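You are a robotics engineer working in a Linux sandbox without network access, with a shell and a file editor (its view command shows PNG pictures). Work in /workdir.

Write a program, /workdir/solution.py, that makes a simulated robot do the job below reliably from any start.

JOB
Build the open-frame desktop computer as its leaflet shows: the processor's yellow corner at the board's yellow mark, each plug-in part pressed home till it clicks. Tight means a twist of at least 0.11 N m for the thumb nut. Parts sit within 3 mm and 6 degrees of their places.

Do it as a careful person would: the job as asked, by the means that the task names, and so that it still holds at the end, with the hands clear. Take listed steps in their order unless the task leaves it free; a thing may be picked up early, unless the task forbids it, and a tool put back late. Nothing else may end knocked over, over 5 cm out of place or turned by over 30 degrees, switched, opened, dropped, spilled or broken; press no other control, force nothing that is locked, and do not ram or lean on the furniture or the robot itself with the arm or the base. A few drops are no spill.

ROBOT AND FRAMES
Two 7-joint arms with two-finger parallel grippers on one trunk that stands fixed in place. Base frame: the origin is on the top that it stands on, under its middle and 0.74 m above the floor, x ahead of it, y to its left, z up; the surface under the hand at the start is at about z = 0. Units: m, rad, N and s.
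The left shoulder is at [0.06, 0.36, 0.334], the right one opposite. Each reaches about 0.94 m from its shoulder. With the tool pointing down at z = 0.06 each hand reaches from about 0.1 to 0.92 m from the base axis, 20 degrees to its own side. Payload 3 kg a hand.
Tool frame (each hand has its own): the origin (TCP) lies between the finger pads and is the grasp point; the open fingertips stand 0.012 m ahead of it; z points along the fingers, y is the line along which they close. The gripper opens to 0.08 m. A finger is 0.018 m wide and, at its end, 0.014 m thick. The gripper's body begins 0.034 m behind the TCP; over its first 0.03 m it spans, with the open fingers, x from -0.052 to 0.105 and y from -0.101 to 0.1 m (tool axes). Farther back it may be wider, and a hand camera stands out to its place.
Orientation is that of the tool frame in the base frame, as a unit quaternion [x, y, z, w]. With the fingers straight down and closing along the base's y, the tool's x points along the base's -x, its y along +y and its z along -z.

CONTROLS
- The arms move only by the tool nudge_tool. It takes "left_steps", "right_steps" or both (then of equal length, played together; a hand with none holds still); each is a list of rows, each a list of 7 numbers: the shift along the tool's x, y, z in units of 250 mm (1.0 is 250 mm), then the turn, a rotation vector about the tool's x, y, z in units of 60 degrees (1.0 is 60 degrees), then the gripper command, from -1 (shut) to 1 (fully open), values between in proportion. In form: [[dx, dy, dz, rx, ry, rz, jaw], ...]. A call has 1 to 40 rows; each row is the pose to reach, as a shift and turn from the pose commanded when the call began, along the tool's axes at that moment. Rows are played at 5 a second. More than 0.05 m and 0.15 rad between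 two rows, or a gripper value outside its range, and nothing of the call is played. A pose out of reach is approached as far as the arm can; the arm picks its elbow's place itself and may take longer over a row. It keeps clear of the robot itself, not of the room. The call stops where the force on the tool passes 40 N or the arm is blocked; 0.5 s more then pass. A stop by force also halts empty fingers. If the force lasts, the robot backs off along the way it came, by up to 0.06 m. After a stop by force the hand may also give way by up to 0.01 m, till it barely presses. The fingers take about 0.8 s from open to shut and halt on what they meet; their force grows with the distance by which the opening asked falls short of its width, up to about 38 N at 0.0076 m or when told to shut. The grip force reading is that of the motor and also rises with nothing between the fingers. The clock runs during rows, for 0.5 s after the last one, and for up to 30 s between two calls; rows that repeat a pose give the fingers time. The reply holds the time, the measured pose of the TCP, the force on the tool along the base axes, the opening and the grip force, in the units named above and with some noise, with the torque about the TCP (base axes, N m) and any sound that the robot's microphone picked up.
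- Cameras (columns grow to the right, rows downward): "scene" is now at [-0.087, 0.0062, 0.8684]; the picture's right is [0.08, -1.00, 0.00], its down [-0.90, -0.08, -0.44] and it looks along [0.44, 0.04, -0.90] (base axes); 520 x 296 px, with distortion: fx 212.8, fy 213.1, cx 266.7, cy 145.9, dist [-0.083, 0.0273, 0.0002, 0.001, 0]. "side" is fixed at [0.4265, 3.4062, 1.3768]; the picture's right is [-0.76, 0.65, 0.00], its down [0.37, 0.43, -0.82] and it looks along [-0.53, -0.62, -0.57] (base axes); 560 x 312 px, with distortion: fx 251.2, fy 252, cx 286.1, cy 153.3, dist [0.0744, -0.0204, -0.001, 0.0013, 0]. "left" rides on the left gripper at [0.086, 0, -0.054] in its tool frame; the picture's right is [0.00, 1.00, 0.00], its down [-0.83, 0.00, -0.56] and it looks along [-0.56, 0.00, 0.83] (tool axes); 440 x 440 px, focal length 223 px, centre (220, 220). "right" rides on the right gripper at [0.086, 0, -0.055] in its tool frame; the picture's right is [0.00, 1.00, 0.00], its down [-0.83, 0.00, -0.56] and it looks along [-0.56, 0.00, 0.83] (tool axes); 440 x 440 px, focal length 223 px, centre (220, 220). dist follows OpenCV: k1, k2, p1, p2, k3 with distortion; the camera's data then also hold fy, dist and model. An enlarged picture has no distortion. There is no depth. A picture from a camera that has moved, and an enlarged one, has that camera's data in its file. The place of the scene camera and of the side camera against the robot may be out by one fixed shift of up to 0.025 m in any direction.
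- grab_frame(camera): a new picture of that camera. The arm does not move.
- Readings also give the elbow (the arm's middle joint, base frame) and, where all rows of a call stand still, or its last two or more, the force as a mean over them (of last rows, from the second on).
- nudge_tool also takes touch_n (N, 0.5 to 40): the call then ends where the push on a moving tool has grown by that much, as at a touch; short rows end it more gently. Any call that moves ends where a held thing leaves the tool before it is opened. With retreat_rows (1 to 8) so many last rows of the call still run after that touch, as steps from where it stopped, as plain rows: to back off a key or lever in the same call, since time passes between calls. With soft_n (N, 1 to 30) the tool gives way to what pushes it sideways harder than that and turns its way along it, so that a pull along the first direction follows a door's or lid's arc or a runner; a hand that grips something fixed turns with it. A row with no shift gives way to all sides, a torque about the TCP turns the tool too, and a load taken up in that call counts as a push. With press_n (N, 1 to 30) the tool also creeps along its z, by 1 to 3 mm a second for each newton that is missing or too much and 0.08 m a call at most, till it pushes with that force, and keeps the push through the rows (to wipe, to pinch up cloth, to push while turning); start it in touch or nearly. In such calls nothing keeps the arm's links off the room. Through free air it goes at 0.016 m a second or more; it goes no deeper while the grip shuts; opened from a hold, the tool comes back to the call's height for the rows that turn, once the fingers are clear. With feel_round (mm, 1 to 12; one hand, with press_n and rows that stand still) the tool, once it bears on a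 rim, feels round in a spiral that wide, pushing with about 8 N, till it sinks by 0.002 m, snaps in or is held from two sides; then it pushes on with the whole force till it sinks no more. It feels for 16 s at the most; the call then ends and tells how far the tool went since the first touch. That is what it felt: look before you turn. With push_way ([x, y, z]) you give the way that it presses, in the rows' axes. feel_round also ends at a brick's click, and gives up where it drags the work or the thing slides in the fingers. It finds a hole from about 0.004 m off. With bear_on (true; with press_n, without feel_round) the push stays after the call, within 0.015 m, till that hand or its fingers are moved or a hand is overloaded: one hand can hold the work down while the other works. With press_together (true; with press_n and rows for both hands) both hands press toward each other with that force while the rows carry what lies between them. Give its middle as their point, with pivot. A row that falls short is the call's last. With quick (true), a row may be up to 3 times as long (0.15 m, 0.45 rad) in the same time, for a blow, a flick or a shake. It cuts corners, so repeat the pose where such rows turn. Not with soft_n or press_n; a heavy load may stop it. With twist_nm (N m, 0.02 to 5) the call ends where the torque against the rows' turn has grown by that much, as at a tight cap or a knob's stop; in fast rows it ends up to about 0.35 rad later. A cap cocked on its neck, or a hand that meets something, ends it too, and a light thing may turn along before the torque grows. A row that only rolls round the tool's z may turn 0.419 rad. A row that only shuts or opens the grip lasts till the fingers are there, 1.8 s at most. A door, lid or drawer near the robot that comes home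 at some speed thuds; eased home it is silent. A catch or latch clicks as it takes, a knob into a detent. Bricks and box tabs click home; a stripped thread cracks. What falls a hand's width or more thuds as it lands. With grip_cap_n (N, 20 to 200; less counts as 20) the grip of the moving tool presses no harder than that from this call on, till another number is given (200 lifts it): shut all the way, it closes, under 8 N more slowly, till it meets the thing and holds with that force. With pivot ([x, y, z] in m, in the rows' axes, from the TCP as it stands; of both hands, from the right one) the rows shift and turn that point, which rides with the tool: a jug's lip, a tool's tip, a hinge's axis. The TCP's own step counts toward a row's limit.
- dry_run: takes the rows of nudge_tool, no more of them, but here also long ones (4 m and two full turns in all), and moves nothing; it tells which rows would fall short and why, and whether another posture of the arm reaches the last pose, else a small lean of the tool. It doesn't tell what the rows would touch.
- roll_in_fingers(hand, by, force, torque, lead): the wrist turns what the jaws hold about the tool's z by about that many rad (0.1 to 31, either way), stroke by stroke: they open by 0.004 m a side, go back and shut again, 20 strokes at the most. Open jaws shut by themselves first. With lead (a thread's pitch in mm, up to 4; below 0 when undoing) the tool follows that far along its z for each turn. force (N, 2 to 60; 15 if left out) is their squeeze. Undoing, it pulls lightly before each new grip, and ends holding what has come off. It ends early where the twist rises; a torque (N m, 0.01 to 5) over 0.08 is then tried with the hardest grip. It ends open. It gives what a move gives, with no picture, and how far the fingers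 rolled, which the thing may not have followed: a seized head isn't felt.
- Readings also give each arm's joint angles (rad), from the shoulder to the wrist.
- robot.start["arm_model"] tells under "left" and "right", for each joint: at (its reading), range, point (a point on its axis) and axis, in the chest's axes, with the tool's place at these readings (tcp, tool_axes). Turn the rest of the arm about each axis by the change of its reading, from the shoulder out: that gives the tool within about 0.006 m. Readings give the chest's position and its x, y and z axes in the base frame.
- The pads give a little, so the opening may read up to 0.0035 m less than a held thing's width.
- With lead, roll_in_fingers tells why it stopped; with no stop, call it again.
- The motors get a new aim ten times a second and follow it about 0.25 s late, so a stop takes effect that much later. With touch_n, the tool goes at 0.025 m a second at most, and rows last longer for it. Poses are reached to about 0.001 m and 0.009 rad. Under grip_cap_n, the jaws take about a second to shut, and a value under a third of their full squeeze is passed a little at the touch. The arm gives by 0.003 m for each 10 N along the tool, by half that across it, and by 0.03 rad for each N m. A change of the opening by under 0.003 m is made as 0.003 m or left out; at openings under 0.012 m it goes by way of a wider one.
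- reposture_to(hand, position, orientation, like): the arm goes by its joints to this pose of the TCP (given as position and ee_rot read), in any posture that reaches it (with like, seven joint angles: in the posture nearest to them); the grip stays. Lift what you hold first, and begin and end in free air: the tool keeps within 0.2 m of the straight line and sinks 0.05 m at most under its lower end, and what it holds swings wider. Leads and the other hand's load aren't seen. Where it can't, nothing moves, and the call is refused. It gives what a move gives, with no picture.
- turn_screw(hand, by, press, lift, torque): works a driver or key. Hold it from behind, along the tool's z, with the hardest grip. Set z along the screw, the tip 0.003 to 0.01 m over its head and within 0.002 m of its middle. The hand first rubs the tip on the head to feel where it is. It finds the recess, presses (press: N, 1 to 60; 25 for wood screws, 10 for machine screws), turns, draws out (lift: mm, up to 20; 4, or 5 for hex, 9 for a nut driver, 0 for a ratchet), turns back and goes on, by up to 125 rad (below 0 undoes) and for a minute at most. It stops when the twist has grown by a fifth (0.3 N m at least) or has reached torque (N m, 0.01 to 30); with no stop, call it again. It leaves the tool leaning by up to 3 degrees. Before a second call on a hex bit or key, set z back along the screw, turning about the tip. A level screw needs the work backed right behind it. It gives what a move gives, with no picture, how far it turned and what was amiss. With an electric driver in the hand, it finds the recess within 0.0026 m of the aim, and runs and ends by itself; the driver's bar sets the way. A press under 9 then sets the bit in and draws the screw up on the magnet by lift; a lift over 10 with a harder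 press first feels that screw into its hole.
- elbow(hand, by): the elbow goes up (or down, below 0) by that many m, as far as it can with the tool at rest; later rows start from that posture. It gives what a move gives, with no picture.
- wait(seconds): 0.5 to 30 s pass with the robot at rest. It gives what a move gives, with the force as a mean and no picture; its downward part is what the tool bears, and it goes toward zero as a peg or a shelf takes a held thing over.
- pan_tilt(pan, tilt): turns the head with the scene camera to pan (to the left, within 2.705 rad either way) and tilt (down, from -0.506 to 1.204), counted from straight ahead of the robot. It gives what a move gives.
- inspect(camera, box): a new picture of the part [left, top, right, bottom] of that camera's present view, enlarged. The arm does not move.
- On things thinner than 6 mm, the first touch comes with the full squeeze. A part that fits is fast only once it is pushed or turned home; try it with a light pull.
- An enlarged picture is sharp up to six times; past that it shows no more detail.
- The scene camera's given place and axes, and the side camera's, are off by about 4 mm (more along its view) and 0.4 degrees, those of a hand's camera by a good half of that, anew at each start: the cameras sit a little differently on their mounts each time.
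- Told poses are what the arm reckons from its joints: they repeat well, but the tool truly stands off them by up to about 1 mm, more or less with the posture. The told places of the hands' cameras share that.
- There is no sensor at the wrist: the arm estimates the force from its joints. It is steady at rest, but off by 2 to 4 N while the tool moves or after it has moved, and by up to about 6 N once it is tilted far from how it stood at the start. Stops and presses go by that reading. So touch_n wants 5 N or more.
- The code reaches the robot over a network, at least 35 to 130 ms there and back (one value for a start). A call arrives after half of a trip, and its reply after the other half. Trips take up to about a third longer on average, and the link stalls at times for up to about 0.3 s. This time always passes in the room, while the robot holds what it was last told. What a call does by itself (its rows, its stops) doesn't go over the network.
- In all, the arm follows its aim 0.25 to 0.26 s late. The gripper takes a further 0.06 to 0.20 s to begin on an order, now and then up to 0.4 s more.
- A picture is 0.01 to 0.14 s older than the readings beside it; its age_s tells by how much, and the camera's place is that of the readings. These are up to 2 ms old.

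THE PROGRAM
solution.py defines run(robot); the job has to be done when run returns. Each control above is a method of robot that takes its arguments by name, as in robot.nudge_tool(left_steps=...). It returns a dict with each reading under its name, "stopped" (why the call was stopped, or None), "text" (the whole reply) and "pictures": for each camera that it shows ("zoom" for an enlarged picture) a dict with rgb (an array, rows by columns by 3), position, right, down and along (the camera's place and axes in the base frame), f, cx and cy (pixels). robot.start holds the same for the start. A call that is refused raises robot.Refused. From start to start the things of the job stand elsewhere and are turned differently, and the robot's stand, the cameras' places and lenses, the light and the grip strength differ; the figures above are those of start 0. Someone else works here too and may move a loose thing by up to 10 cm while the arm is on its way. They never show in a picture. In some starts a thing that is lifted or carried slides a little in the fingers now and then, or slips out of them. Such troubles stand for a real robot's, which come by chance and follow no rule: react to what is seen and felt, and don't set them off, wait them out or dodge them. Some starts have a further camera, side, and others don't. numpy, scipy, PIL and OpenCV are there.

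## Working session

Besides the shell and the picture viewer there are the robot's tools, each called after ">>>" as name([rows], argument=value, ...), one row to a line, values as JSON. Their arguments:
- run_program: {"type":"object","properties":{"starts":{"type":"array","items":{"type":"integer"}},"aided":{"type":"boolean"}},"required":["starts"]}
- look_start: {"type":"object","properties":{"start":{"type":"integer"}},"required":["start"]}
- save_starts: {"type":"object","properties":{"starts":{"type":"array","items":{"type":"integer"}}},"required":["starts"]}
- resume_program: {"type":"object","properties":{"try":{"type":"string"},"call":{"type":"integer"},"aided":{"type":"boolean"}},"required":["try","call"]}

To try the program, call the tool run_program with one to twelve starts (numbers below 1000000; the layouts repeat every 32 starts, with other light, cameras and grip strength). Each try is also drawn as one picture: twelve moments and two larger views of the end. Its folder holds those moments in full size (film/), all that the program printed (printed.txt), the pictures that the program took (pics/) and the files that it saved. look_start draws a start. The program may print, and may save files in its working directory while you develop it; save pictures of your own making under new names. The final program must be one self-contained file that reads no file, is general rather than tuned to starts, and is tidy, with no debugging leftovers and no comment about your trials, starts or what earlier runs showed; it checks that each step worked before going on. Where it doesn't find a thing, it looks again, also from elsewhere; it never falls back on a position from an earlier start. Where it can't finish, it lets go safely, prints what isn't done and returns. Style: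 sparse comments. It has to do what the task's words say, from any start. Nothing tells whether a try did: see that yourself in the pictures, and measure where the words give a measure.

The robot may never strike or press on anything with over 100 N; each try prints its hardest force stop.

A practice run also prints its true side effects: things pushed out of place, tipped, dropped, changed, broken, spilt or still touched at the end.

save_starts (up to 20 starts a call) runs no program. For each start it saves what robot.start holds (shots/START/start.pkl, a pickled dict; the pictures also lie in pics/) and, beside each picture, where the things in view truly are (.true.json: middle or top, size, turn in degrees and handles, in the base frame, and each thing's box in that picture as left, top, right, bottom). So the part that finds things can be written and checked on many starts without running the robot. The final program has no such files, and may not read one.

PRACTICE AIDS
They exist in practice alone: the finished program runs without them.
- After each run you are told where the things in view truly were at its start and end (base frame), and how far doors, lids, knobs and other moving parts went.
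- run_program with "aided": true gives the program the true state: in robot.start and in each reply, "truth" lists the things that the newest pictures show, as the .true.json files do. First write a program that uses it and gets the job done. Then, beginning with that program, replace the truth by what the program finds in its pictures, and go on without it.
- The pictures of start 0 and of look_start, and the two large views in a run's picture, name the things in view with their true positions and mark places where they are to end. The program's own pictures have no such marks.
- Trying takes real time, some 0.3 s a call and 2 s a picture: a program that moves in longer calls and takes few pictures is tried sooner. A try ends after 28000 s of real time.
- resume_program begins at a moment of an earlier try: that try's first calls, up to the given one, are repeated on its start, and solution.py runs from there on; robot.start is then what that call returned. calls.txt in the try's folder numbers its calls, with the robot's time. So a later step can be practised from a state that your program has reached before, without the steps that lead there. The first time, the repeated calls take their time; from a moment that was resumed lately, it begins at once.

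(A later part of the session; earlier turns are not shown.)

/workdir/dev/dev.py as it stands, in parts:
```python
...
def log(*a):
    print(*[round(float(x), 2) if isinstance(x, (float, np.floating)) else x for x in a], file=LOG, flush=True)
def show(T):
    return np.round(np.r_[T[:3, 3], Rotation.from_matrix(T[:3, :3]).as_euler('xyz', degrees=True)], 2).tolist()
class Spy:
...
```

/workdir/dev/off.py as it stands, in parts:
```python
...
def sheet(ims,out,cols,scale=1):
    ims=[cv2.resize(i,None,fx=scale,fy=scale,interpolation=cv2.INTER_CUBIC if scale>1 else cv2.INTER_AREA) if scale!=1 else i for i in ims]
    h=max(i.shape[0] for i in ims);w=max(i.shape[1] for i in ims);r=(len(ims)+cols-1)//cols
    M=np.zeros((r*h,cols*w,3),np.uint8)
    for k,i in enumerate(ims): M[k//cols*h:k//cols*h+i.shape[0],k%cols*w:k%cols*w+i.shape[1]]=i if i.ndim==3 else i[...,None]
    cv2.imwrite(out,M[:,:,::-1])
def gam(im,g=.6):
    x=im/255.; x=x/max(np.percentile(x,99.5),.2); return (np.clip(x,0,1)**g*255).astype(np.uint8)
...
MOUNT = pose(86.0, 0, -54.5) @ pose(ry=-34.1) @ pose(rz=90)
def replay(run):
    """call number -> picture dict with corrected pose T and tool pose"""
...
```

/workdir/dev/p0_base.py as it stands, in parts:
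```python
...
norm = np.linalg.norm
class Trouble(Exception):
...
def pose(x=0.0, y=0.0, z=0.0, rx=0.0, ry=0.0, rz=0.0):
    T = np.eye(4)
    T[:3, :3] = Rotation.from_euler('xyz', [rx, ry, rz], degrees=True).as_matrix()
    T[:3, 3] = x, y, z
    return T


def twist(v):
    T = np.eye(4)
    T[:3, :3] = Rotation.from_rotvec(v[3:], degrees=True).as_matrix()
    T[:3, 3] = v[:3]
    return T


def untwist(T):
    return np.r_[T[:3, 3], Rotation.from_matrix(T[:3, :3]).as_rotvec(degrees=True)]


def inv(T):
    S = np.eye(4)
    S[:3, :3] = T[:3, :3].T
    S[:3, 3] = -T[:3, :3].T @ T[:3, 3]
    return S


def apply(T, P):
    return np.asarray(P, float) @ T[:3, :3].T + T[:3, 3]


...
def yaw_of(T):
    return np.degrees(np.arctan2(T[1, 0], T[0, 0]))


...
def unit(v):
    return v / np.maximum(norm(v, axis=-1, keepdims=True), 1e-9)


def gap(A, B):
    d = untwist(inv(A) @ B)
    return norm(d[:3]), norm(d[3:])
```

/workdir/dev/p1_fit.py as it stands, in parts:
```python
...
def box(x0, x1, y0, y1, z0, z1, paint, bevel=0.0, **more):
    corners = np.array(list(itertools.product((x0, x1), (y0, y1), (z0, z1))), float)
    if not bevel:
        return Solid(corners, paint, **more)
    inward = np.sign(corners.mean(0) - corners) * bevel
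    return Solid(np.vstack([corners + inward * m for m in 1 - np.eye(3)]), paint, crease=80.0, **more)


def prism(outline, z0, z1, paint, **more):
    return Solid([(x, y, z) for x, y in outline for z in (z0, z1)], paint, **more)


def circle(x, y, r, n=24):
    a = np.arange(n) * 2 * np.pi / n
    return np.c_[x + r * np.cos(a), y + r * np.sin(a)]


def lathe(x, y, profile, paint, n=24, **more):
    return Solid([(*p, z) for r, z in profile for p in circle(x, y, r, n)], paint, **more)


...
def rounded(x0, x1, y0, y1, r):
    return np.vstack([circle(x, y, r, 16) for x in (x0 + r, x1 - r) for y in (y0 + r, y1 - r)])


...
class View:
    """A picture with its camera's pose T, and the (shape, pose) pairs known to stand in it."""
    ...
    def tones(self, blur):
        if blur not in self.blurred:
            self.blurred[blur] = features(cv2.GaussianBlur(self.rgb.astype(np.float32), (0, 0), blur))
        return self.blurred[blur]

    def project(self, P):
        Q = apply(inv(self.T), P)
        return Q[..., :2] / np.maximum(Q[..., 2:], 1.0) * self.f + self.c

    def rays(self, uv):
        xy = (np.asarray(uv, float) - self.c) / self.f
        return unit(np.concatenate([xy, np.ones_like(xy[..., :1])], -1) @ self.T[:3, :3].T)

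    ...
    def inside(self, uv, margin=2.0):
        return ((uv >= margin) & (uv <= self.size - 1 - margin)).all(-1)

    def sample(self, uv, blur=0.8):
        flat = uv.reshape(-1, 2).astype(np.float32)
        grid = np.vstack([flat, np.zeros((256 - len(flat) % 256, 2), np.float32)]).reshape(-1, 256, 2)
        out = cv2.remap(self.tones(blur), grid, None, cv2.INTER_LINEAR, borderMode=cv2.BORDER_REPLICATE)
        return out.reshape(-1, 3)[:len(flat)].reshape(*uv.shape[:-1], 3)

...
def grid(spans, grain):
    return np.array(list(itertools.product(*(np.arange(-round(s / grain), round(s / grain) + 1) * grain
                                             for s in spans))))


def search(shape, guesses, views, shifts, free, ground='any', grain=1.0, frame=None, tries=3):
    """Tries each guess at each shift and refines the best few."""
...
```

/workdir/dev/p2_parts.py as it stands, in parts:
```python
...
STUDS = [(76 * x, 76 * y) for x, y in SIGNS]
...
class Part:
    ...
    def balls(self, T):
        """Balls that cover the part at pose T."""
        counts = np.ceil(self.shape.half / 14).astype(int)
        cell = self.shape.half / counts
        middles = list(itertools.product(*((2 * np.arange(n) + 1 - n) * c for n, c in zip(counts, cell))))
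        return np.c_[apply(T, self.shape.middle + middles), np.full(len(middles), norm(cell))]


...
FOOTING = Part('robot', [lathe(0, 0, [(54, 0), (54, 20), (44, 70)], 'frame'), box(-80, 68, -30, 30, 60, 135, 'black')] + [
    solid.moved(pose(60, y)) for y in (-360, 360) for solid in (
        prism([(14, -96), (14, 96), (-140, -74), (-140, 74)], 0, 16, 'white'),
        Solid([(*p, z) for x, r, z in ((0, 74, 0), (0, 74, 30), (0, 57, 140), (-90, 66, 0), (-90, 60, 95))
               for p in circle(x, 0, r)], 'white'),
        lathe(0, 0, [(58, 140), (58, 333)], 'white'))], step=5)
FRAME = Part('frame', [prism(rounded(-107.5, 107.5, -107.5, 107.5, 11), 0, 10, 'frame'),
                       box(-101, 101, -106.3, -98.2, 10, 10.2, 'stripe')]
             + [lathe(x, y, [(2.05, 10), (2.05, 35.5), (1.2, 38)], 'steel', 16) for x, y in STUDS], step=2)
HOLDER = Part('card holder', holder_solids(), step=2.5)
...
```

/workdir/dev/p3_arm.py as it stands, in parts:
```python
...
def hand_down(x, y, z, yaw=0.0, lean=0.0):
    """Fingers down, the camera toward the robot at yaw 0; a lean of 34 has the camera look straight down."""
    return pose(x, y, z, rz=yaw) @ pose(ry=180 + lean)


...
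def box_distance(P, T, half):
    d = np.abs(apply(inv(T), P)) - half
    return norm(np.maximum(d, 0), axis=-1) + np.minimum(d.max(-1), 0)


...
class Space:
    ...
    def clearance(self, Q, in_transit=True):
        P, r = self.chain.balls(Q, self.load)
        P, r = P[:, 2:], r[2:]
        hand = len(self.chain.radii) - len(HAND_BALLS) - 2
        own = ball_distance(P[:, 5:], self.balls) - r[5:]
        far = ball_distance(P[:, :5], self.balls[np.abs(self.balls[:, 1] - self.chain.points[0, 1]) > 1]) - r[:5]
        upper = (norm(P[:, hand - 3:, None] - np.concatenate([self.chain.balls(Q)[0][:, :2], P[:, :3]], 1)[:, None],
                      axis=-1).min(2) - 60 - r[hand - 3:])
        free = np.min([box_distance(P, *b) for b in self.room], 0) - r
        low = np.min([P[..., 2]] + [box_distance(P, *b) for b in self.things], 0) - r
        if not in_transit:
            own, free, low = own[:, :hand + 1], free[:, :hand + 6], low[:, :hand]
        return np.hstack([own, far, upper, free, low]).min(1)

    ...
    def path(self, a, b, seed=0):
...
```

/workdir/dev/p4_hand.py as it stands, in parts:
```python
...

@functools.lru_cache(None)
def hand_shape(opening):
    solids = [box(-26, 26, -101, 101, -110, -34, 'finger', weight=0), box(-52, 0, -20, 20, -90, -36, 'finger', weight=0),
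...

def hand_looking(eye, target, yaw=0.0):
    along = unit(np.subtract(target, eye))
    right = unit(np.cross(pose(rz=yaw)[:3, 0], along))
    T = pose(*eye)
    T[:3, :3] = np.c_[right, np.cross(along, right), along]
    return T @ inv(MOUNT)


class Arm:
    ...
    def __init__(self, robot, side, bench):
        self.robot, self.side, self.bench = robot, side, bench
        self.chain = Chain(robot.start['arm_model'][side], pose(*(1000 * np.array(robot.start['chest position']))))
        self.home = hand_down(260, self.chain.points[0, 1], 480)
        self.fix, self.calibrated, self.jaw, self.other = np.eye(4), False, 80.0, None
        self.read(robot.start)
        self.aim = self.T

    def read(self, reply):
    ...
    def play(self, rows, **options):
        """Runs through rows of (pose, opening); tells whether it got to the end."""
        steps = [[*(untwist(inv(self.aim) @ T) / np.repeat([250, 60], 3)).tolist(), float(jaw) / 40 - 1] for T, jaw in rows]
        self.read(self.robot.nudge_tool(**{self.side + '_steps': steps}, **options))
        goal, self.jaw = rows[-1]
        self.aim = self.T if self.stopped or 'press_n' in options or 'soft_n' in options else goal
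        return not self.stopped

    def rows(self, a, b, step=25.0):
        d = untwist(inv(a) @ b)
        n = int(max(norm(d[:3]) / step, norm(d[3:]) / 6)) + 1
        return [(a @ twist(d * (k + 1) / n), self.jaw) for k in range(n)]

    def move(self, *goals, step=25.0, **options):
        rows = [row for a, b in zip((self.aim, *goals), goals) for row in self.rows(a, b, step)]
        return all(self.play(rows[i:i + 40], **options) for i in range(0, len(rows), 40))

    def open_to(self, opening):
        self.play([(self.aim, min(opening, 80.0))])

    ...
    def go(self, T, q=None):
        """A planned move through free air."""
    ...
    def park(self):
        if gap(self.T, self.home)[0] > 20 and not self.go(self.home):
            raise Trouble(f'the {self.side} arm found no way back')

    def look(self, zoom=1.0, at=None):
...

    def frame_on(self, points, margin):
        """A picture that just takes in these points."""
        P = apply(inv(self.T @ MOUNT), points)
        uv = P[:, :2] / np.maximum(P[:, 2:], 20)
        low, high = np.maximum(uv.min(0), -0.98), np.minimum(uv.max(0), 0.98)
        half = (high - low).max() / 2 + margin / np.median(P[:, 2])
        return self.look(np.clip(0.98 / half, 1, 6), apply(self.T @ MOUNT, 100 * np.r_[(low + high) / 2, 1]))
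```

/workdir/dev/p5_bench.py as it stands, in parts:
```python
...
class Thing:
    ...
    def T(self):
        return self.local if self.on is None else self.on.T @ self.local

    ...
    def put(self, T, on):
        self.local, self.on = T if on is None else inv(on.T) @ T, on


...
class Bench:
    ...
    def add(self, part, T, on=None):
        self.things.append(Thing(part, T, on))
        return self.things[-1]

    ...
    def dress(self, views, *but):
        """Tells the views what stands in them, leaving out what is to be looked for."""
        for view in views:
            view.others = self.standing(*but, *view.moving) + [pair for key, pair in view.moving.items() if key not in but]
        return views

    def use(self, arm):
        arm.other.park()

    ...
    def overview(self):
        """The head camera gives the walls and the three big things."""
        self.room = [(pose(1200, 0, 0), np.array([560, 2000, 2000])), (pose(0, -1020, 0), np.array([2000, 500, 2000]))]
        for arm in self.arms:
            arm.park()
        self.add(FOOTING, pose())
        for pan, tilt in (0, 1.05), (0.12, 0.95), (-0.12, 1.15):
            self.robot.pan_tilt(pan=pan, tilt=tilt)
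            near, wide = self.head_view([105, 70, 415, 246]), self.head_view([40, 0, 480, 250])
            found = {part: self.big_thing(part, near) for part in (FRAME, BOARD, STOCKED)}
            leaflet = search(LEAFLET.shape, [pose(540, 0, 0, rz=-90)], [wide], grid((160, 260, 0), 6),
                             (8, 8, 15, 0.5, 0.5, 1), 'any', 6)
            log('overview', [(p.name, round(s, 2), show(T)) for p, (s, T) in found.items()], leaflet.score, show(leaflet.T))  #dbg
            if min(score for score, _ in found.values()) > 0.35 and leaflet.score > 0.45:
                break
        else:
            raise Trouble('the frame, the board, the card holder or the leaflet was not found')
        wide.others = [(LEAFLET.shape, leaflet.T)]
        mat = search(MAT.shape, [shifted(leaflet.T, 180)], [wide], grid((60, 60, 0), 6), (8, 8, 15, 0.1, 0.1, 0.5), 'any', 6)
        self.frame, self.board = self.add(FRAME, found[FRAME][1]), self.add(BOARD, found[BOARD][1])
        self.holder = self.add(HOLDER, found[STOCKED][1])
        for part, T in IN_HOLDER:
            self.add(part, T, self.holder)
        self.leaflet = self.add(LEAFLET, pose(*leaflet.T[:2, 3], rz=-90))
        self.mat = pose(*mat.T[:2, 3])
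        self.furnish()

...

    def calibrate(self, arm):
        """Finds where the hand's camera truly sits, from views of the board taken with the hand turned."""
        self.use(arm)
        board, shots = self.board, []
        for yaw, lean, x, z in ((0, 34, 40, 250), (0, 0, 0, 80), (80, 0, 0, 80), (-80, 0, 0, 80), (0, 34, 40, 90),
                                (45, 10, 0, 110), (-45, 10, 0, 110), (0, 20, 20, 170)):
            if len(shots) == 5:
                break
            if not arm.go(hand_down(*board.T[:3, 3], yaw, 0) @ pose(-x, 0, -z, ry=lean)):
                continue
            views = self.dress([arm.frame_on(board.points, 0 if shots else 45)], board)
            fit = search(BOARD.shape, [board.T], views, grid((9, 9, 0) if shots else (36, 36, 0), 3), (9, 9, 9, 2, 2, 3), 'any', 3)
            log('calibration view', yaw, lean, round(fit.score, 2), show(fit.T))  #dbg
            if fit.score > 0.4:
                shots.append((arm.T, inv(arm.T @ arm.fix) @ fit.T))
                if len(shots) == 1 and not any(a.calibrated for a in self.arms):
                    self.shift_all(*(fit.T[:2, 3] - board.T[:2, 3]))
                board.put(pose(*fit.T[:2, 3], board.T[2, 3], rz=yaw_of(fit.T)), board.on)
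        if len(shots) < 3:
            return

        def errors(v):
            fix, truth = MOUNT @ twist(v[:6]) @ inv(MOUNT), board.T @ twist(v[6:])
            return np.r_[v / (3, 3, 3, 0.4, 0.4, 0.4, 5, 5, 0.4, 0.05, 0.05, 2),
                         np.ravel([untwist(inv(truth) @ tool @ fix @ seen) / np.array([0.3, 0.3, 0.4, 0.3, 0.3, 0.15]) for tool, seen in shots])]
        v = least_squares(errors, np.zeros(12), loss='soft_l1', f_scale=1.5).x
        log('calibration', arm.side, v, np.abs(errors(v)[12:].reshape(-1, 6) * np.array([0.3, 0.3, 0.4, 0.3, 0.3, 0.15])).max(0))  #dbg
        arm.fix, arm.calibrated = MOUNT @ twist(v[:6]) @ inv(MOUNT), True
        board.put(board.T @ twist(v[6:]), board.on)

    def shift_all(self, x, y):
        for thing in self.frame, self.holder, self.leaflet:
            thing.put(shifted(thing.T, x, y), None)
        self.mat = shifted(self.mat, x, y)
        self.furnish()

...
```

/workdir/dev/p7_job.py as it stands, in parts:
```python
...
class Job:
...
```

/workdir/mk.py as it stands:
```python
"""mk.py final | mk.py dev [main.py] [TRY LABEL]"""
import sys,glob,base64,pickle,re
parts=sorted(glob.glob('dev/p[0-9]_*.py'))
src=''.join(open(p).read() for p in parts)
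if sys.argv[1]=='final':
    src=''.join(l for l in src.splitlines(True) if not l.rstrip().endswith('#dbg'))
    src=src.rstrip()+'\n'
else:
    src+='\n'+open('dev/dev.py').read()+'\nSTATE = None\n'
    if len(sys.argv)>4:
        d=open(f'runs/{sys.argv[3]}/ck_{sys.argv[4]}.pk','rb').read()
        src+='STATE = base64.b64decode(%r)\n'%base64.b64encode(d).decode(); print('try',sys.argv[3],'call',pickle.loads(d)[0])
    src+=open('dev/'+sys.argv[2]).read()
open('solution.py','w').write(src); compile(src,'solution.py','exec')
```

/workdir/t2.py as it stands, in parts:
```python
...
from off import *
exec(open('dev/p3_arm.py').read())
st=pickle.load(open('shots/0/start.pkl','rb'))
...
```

View /workdir/v/a.png

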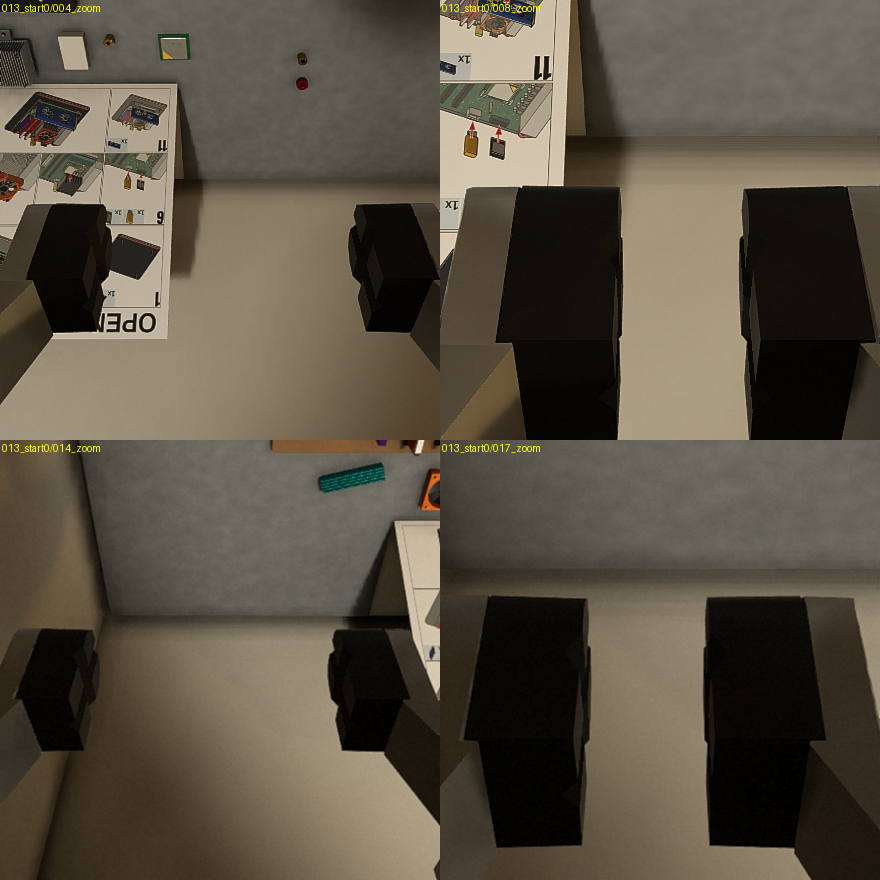

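View /workdir/start0/pics/000_scene.png

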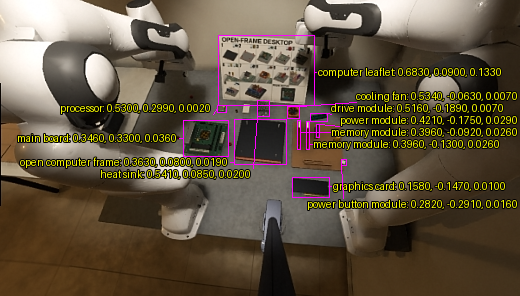

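```bash
cd /workdir; cat > t4.py <<'E'
import sys; sys.path.insert(0,'dev')
from off import *
cams=[]
for s in range(6):
    R=list(replay(f'013_start{s}').values()); W=[float(l.split()[1]) for l in open(f'runs/013_start{s}/log.txt') if l.startswith('width')]
    for k in(0,2): cams.append([(View(c,inv(c['tool'])@c['T']),w) for c,w in zip(R[k:k+2],W[k:k+2])])
def segs(p,w):
    o1,o2,xf,zf,o3,o4,zb=p; out=[]; a=8.7
    for s in(-1,1):
        h=w/2
        out+=[(np.linspace((a,s*(h+2.5),12),(a,s*(h+8),12),8),(0,0,1)),(np.linspace((a,s*(h+o1),10),(a,s*(h+o2),-3),12),(0,s,0))]
        out+=[(np.linspace((xf,s*(h+2.5),zf),(xf,s*(h+7),zf),6),(-1,0,-1))]
        t=np.linspace(.55,.92,8)[:,None]
        out+=[((1-t)*np.array((a,s*(h+o3),zb))+t*np.array((xf,s*(h+o4),zf)),(0,s,0))]
    return out
F=lambda v: MOUNT@twist(v)@inv(MOUNT)
p=np.array([9.6,10,-8.7,-7.8,9,9,-7.]); V=np.zeros((12,6))
def across(view,S,d):
    uv=view.project(S); a=unit(uv[-1]-uv[0])@np.array([[0,1.],[-1,0]]); return uv,a*np.sign(a@(view.project(S[0]+.1*np.array(d))-uv[0]))
def measure(view,S,d,reach):
    uv,a=across(view,S,d)
    k=np.arange(-reach,reach+.1,.1); t=np.exp(view.sample(uv[:,None]+k[:,None]*a,.7)[...,0]); g=(t[:,10:]-t[:,:-10]); m=g.mean(0); j=m.argmax()
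    lo=max(0,j-20); jj=lo+g[:,lo:j+21].argmax(1)
    return uv+k[5:-5][jj][:,None]*a,a
for it,reach in enumerate((1.,1.,.8,.5)):
    data=[]
    for c,cam in enumerate(cams):
        if it==0:
            G=grid((7,7,7),.5); sc=0
            for v0,w in cam:
              for S,d in segs(p,w):
                if not v0.inside(v0.project(S),0).all(): continue
                a=across(v0,S,d)[1]*v0.f/220; uv=v0.project(S[::2,None]+G)
                A,B=v0.sample(uv+a,1.2)[...,0],v0.sample(uv-a,1.2)[...,0]; sc=sc+(np.clip(A-B,-.5,.6)*(B<3.9)).sum(0)
            V[c,:3]=-G[sc.argmax()]@MOUNT[:3,:3]
        for view,w in cam:
            for k,(S,d) in enumerate(segs(p,w)):
                Sx=apply(inv(F(V[c])),S)
                if view.inside(view.project(Sx),8).all(): data.append((c,view,w,k,*measure(view,Sx,d,reach*view.f/100)))
    def res(x):
        p=x[:7]; V=x[7:].reshape(-1,6); Fi=[inv(F(v)) for v in V]; S={w:segs(p,w) for w in {d[2] for d in data}}
        r=np.concatenate([((view.project(apply(Fi[c],S[w][k][0]))-uv)@a)/view.f*100/.15 for c,view,w,k,uv,a in data])
        return np.r_[r/(1+r*r)**.25,(V/(9,9,9,.15,.15,.15)).ravel(),(p[6]-p[3])/.3]
    x=least_squares(res,np.r_[p,V.ravel()],max_nfev=8).x; p=x[:7]; V=x[7:].reshape(-1,6); print(p,np.median(np.abs(res(x)))*.15,len(data))
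print(V.round(2)); print(V.mean(0),V.std(0))
ims=[]
for c in(0,3,7,8):
  for view,w in cams[c]:
    im=gam(view.rgb).copy()
    for S,d in segs(p,w):
        for u in view.project(apply(inv(F(V[c])),S)): cv2.circle(im,tuple(np.round(u*16).astype(int)),16,(255,0,255),-1,cv2.LINE_AA,4)
    ims.append(im[100:440])
sheet(ims,'v/a.png',4,.95)
E
time python3 t4.py
```

```text
[ 9.463  9.621 -7.58  -7.571  8.202  8.056 -7.33 ] 0.08233513603609258 169
[ 9.498  9.572 -7.718 -7.386  8.082  8.07  -7.384] 0.0749554853995427 167
[ 9.523  9.568 -7.871 -7.307  8.105  8.088 -7.202] 0.07007092662132558 169
[ 9.51   9.556 -7.932 -7.232  8.084  8.093 -7.264] 0.0644717488471734 169
[[-1.96 -0.85  1.48  0.01 -0.11  0.42]
 [ 1.01  0.35 -3.18 -0.01  0.08 -0.02]
 [-1.12 -2.02  9.15  0.05 -0.06  0.13]
 [ 1.34 -1.96  1.13 -0.06  0.02  0.12]
 [ 2.23 -0.77 -3.11  0.07 -0.01  0.26]
 [ 1.71 -0.44 -0.02  0.12 -0.06 -0.13]
 [-1.43 -2.71  7.11 -0.04  0.18  0.16]
 [ 1.2   0.9  -1.79 -0.06  0.06  0.05]
 [ 0.66  0.66 -2.57 -0.07 -0.12 -0.01]
 [-0.8   1.34  0.67  0.01  0.03 -0.14]
 [ 1.76  0.31 -2.93 -0.03 -0.13  0.03]
 [ 0.25 -1.49 -5.74  0.05  0.04 -0.01]]
[ 0.404 -0.556  0.017  0.004 -0.007  0.071] [1.341 1.244 4.176 0.057 0.089 0.151]
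real	0m11.105s
user	0m14.065s
sys	0m0.220s
```

View /workdir/v/a.png

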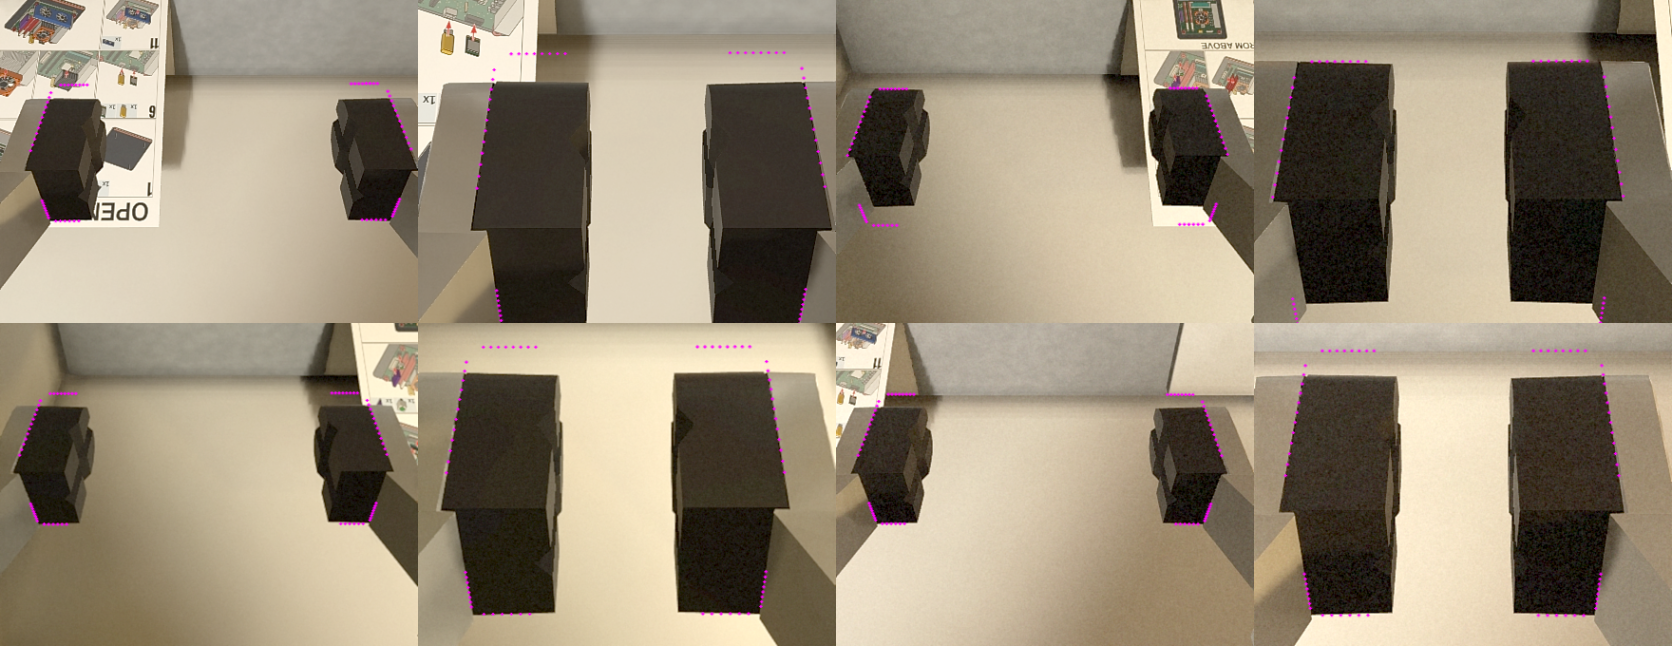

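```bash
cd /workdir; cat > t5.py <<'E'
import sys; sys.path.insert(0,'dev')
from off import *
for s in range(6):
    R=list(replay(f'013_start{s}').values()); W=[float(l.split()[1]) for l in open(f'runs/013_start{s}/log.txt') if l.startswith('width')]
    for k in(0,2):
        out=[]
        for c,w in zip(R[k:k+2],W[k:k+2]):
            v=View(c,inv(c['tool'])@c['T']); g=v.tones(.8)[...,0]
            u=v.project(np.array([[9,w/2+5,3],[9,-w/2-5,3]]))[:,0]
            for x in u:
                col=g[:,int(x)-3:int(x)+4].mean(1); d=col[2:]-col[:-2]; thr=col[200:240].mean()+.35
                top=220-np.argmax(col[220::-1]>thr); bot=220+np.argmax(col[220:]>thr)
                r=v.rays([[x,top],[x,bot]]); out+=list(np.degrees(np.arctan2(-r[:,0],r[:,2])))
        print(s,k,v.f,v.T[:3,3],np.round(out,1))
E
python3 t5.py
```

```text
0 0 1003.1 [ 85.983   0.137 -54.746] [51.5 63.9 51.6 64.  51.6 53.2 51.6 53.2]
0 2 1003.1 [ 85.4     0.129 -54.4  ] [50.1 62.1 50.2 62.1 50.1 62.2 50.1 62.2]
1 0 1003.1 [ 85.491  -0.819 -54.768] [51.7 64.4 51.7 64.5 51.7 53.3 51.8 53.3]
1 2 1003.1 [ 85.8    -0.047 -54.6  ] [50.5 62.6 50.4 62.7 50.5 62.7 50.5 62.7]
2 0 1003.1 [ 86.402   0.365 -55.299] [51.2 62.6 50.8 62.6 50.7 62.7 50.8 62.6]
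2 2 1003.1 [ 85.7     0.191 -54.3  ] [51.5 63.7 51.4 63.6 51.4 63.7 51.4 63.7]
3 0 1003.1 [ 85.222   0.34  -54.662] [51.6 64.4 51.8 64.6 51.6 53.3 51.7 53.3]
3 2 1003.1 [ 85.693  -0.266 -54.571] [49.8 62.  49.9 62.2 49.9 62.2 49.9 62.2]
4 0 1003.1 [ 86.09    0.681 -54.471] [50.1 62.2 50.1 62.2 50.1 62.2 50.  62.2]
4 2 1003.1 [ 85.3    -0.209 -54.5  ] [50.2 62.5 50.1 62.6 50.1 62.6 50.1 62.6]
5 0 1003.1 [ 85.49   -0.324 -54.572] [50.  62.2 50.1 62.2 49.9 62.2 50.  62.2]
5 2 1003.1 [ 85.884  -0.011 -54.345] [50.5 60.7 49.7 60.6 49.4 60.9 49.3 60.9]
```

```bash
cd /workdir; python3 - <<'E'
s=open('t4.py').read()
s=s.replace("o1,o2,xf,zf,o3,o4,zb=p; out=[]; a=8.7","o1,o2,xf,zf,o3,o4,zb,a,zt=p; out=[]")
s=s.replace("(a,s*(h+2.5),12),(a,s*(h+8),12)","(a,s*(h+2.5),zt),(a,s*(h+8),zt)").replace("(a,s*(h+o1),10),(a,s*(h+o2),-3)","(a,s*(h+o1),zt-1.5),(a,s*(h+o2),-3)")
s=s.replace("p=np.array([9.6,10,-8.7,-7.8,9,9,-7.])","p=np.array([9.5,9.6,-8.7,-6,8.1,8.1,-6.,8.7,9.2])").replace("x[:7]","x[:9]").replace("x[7:]","x[9:]").replace("V/(9,9,9,.15,.15,.15)","V/(2,2,2,.15,.15,.15)").replace("(p[6]-p[3])/.3]","(p[6]-p[3])/.3]").replace("max_nfev=8","max_nfev=20")
open('t4.py','w').write(s)
E
time python3 t4.py
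```

```text
[ 9.501  9.491 -8.612 -6.205  8.071  8.089 -6.238  8.235  9.315] 0.04724911890172233 173
[ 9.511  9.494 -8.641 -6.221  8.113  8.098 -6.171  8.224  9.3  ] 0.04434415920942825 173
[ 9.512  9.496 -8.645 -6.234  8.096  8.105 -6.195  8.22   9.288] 0.04396526050911328 173
[ 9.512  9.493 -8.644 -6.234  8.098  8.104 -6.195  8.224  9.285] 0.04625182821618757 173
[[-2.23 -0.91  2.62  0.02 -0.06  0.13]
 [ 1.03  0.22 -1.99 -0.07  0.07  0.01]
 [-1.12 -0.69  5.19  0.08  0.18  0.04]
 [ 1.38  0.11 -0.73  0.03 -0.01  0.09]
 [ 2.03 -1.05 -1.94 -0.03  0.03  0.08]
 [ 1.58 -0.92  1.08  0.04  0.03 -0.07]
 [-1.07 -0.52  5.51  0.07 -0.05  0.24]
 [ 1.2   1.02 -0.61 -0.03  0.1   0.14]
 [ 0.59  0.79 -1.4  -0.04 -0.09 -0.03]
 [-0.59  1.13  1.79 -0.05 -0.03  0.03]
 [ 1.75  0.45 -1.69 -0.   -0.12  0.04]
 [ 0.18  0.39 -7.83 -0.    0.12  0.14]]
[ 0.395  0.001 -0.001  0.001  0.013  0.07 ] [1.301 0.759 3.457 0.044 0.088 0.083]
real	0m10.607s
user	0m13.338s
sys	0m0.184s
```

View /workdir/v/a.png

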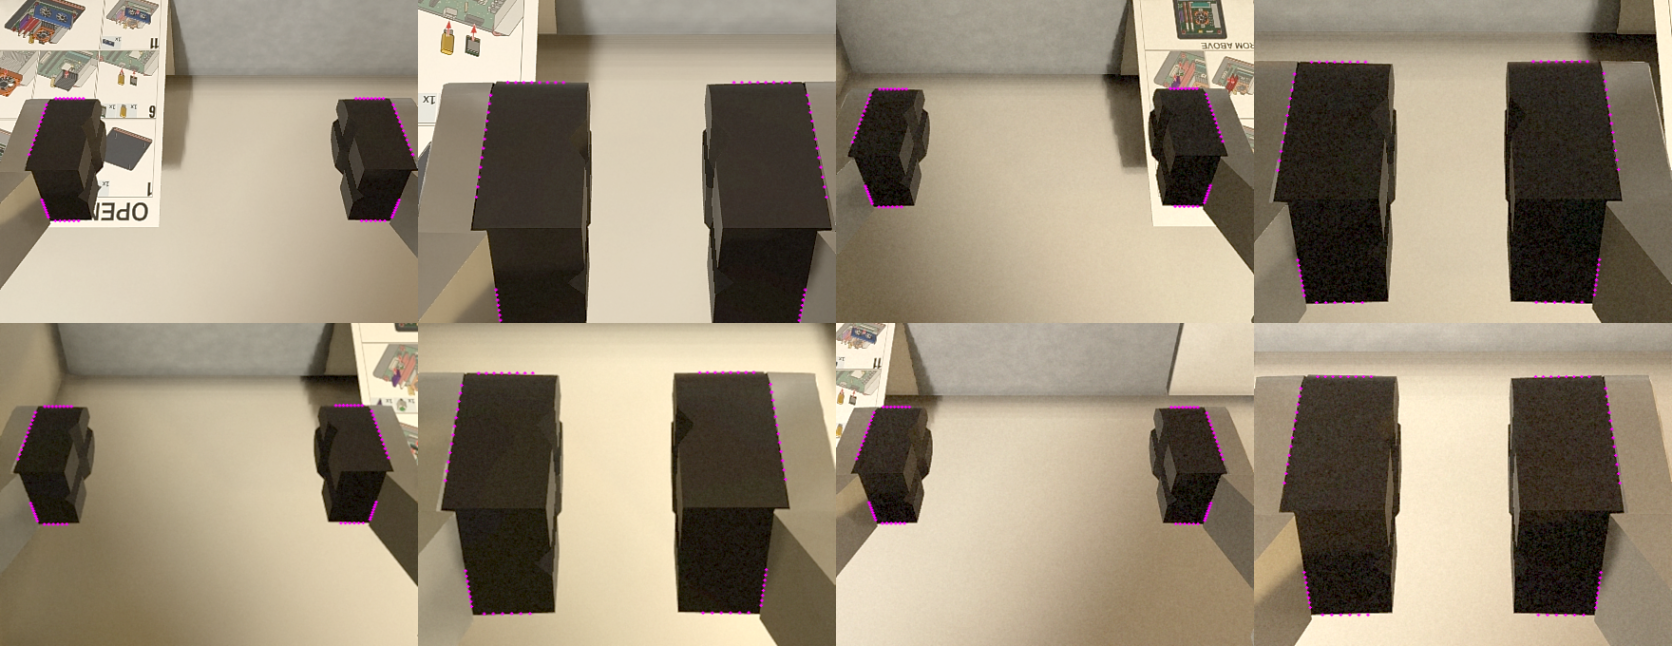

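```bash
cd /workdir; cat > t5.py <<'E'
import sys; sys.path.insert(0,'dev')
from off import *
PAD_EDGES = [((8.4, 2.5, 9.3), (8.4, 8, 9.3), (0, 0, 1)), ((8.4, 9.5, 7.5), (8.4, 9.5, -3), (0, 1, 0)),
             ((-8.4, 2.5, -6.2), (-8.4, 7, -6.2), (0, 0, -1)), ((-1, 8.1, -6.2), (-7, 8.1, -6.2), (0, 1, 0))]
def pad_shift(view, tool, opening):
    ends = np.array([np.array(edge) * (1, side, 1) + np.outer((1, 1, 0), (0, side * opening / 2, 0)) for edge in PAD_EDGES for side in (-1, 1)])
    a, b, out = (view.project(apply(tool, P)) for P in (ends[:, 0], ends[:, 1], ends[:, 0] + ends[:, 2]))
    across = unit(b - a) @ np.array([[0.0, 1.0], [-1.0, 0.0]])
    across = (across * np.sign((across * (out - a)).sum(1, keepdims=True)))[:, None]
    points, best = np.linspace(ends[:, 0], ends[:, 1], 8), np.zeros(3)
    for span, grain, step in (10, 0.8, 3.0), (1.6, 0.2, 1.2), (0.4, 0.05, 1.0):
        shifts = best + grid((span, span, 1.4*span), grain) @ MOUNT[:3, :3].T
        uv = view.project(apply(tool, points[:, :, None] + shifts))
        inner, outer = (view.sample(uv + k * step * across, 0.7 * step)[..., 0] for k in (-1, 1))
        rise = (np.exp(outer) - np.exp(inner)).mean(0)
        score = np.clip(outer - inner, -0.4, 0.6).mean((0, 1)) - 0.3*inner.mean((0, 1)) if step > 2 else (rise / (rise.max(1, keepdims=True) + 2)).mean(0)
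        best = shifts[score.argmax()]
    return best, score.max()
import time
for s in range(6):
    R=list(replay(f'013_start{s}').values()); W=[float(l.split()[1]) for l in open(f'runs/013_start{s}/log.txt') if l.startswith('width')]
    for k in(0,2):
        c=R[k]; t=time.time(); b,sc=pad_shift(View(c,c['T']),c['tool'],W[k]); print(-b@MOUNT[:3,:3],round(sc,2),round(time.time()-t,1))
E
python3 t5.py
```

```text
[-2.45 -1.15  2.45] 0.91 0.2
[ 1.15  0.   -2.25] 0.82 0.2
[-0.8  -1.1   5.05] 0.86 0.2
[ 1.25 -0.1  -0.8 ] 0.9 0.2
[ 2.05 -1.15 -2.  ] 0.83 0.2
[ 1.7  -1.15  1.1 ] 0.89 0.2
[-1.35 -0.8   5.5 ] 0.8 0.2
[ 1.25  0.9  -0.7 ] 0.82 0.2
[ 0.5  0.6 -1.5] 0.86 0.2
[-0.7   1.05  1.65] 0.85 0.2
[ 1.45  0.3  -1.85] 0.91 0.2
[ 0.3   0.25 -7.9 ] 0.8 0.2
```

```bash
cd /workdir; python3 - <<'E'
import re
def sub(f,a,b):
    s=open(f).read(); assert a in s,(f,a); open(f,'w').write(s.replace(a,b,1))
sub('dev/p4_hand.py','''def hand_looking(''','''def pad_shift(view, tool, opening):
    """How far the dark finger pads seem to stand off their place, in the tool's axes, and how well they showed."""
    ends = np.array([(edge + np.outer((1, 1, 0), (0, opening / 2, 0))) * (1, side, 1) for edge in PAD_EDGES for side in (-1, 1)])
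    a, b, out = (view.project(apply(tool, P)) for P in (ends[:, 0], ends[:, 1], ends[:, 0] + ends[:, 2]))
    across = unit(b - a) @ np.array([[0.0, 1.0], [-1.0, 0.0]])
    across = (across * np.sign((across * (out - a)).sum(1, keepdims=True)))[:, None]
    points, best = np.linspace(ends[:, 0], ends[:, 1], 8), np.zeros(3)
    for span, grain, step in (10, 0.8, 3.0), (1.6, 0.2, 1.2), (0.4, 0.05, 1.0):
        shifts = best + grid((span, span, 1.4 * span), grain) @ MOUNT[:3, :3].T
        uv = view.project(apply(tool, points[:, :, None] + shifts))
        inner, outer = (view.sample(uv + k * step * across, 0.7 * step)[..., 0] for k in (-1, 1))
        rise = (np.exp(outer) - np.exp(inner)).mean(0)
        if step > 2:
            scores = (np.clip(outer - inner, -0.4, 0.6) - 0.3 * inner).mean((0, 1))
        else:
            scores = (rise / (np.abs(rise).max(1, keepdims=True) + 2)).mean(0)
        best = shifts[scores.argmax()]
    return best, scores.max()


def hand_looking(''')
sub('dev/p4_hand.py','''@functools.lru_cache(None)
def hand_shape''','''# Stretches of a pad's outline: both ends and the way out of the pad.
PAD_EDGES = np.array([((8.4, 2.5, 9.3), (8.4, 8, 9.3), (0, 0, 1)), ((8.4, 9.5, 7.5), (8.4, 9.5, -3), (0, 1, 0)),
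                      ((-8.4, 2.5, -6.2), (-8.4, 7, -6.2), (0, 0, -1)), ((-1, 8.1, -6.2), (-7, 8.1, -6.2), (0, 1, 0))])


@functools.lru_cache(None)
def hand_shape''')
sub('dev/p4_hand.py','''        goal, self.jaw = rows[-1]
        self.aim = self.T if self.stopped or 'press_n' in options or 'soft_n' in options else goal
        return not self.stopped
''','''        poses, self.jaw = [self.aim] + [T for T, _ in rows], rows[-1][1]
        arrived = not self.stopped and (gap(self.T, poses[-1])[0] < 3 + options.get('touch_n', 0) / 3 or self.held is not None
                                        and gap(*poses[::len(rows)])[0] < 0.01)
        if 'press_n' in options or 'soft_n' in options:
            self.aim = self.T
        elif arrived:
            self.aim = poses[-1]
        elif 'touch_n' in options or 'twist_nm' in options:
            line = [a @ twist(k * untwist(inv(a) @ b)) for a, b in zip(poses, poses[1:]) for k in np.linspace(0, 1, 100)]
            self.aim = min(line, key=lambda T: norm((T - self.T) * (60, 60, 60, 1)))
        else:
            self.aim = self.T
        return arrived
''')
sub('dev/p4_hand.py','''    def frame_on(''','''    def calibrate(self):
        """Finds where the camera truly sits from a picture of the fingers."""
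        self.open_to(50)
        found = []
        for lean in 0, -12, 10, -25:
            if self.go(self.home @ pose(ry=lean)):
                shift, score = pad_shift(self.look(2.1, apply(self.T, (4, 0, 2))), self.T, self.width)
                log('calibration', self.side, shift, score)  #dbg
                found += [shift] * (score > 0.6)
                agreed = [other for other in found if norm(other - shift) < 0.6]
                if len(agreed) > 1:
                    self.fix = pose(*-np.mean(agreed, 0))
                    return
        raise Trouble(f'the {self.side} camera does not show the fingers well enough')

    def frame_on(''')
sub('dev/p4_hand.py',"self.fix, self.calibrated, self.jaw, self.other = np.eye(4), False, 80.0, None","self.fix, self.jaw, self.other = np.eye(4), 80.0, None")
sub('dev/p4_hand.py',"found += [shift] * (score > 0.6)","found += [shift] * int(score > 0.6)")
sub('dev/p3_arm.py','''        free = np.min([box_distance(P, *b)''','''        wrist = (norm(P[:, 8:hand, None] - B[:, None, :3], axis=-1).min(2) - 90 - r[8:hand])
        free = np.min([box_distance(P, *b)''')
sub('dev/p3_arm.py','''        P, r = self.chain.balls(Q, self.load)
        P, r = P[:, 2:], r[2:]''','''        B, r = self.chain.balls(Q, self.load)
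        P, r = B[:, 2:], r[2:]''')
sub('dev/p3_arm.py','''        upper = (norm(P[:, hand - 3:, None] - np.concatenate([self.chain.balls(Q)[0][:, :2], P[:, :3]], 1)[:, None],
                      axis=-1).min(2) - 60 - r[hand - 3:])
        wrist = (norm(P[:, 8:hand, None] - B[:, None, :3], axis=-1).min(2) - 90 - r[8:hand])''','''        upper = norm(P[:, hand - 3:, None] - B[:, None, :5], axis=-1).min(2) - 60 - r[hand - 3:]
        wrist = norm(P[:, 8:hand, None] - B[:, None, :3], axis=-1).min(2) - 90 - r[8:hand]''')
sub('dev/p3_arm.py',"np.hstack([own, far, upper, free, low])","np.hstack([own, far, upper, wrist, free, low])")
sub('dev/p2_parts.py','''[prism(rounded(-107.5, 107.5, -107.5, 107.5, 11), 0, 10, 'frame'),
                       box(-101, 101, -106.3, -98.2, 10, 10.2, 'stripe')]
             + [lathe(x, y, [(2.05, 10), (2.05, 35.5), (1.2, 38)], 'steel', 16) for x, y in STUDS], step=2)''','''[prism(rounded(-107.5, 107.5, -107.5, 107.5, 11.8), 1, 11, 'frame'),
                       box(-100.4, 100.4, -105.4, -97.7, 11, 11.2, 'stripe')]
             + [lathe(x, y, [(2.07, 11), (2.07, 35.7), (1.0, 38)], 'white', 16) for x, y in STUDS], step=2)''')
s=open('dev/p5_bench.py').read()
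a=s.index('    def calibrate(self, arm):'); b=s.index('    def shift_all')
s=s[:a]+s[b:]
s=s.replace("        for arm in self.arms:\n            arm.park()\n        self.add(FOOTING","        for arm in self.arms:\n            arm.calibrate()\n        self.add(FOOTING")
open('dev/p5_bench.py','w').write(s)
E
cat > dev/m2.py <<'E'
def run(robot):
    robot=Spy(robot)
    try:
        job=Job(robot); b=job.bench
        b.overview()
        tr=[t for t in robot.start['truth'] if 'frame' in t['name']][0]; log(tr)
        F=b.frame; F.put(pose(1000*tr['centre'][0],1000*tr['centre'][1],0,rz=yaw_of(F.T)),None)
        for A in b.arms:
            b.use(A); stud=apply(F.T,(76,-76 if A.side=='right' else 76,11))
            for yaw in (-70,0,70):
                if not A.go(hand_down(*stud[:2],75,yaw)): continue
                v=b.dress([A.look(1.0)],F)
                fit=search(FRAME.shape,[F.T],v,grid((6,6,3),1.5),(3,3,3,.3,.3,2),'table',1.5,pose(*stud))
                log('fit',A.side,yaw,round(fit.score,2),apply(fit.T,apply(inv(F.T),stud))-apply(pose(*F.T[:3,3],rz=yaw_of(fit.T)),apply(inv(F.T),stud)),show(fit.T)[3:])
            c=F.T[:3,3]
            A.go(hand_down(c[0],c[1],75))
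            for w in (0,30):
                A.open_to(w); A.move(hand_down(c[0],c[1],30)); A.move(hand_down(c[0],c[1],15),touch_n=6,step=1.5); log('touch',A.side,w,A.T[2,3]-11); A.move(hand_down(c[0],c[1],75))
    except Exception: log(traceback.format_exc()); print('EXC')
E
python3 mk.py dev m2.py
```

```text
(no output)
```

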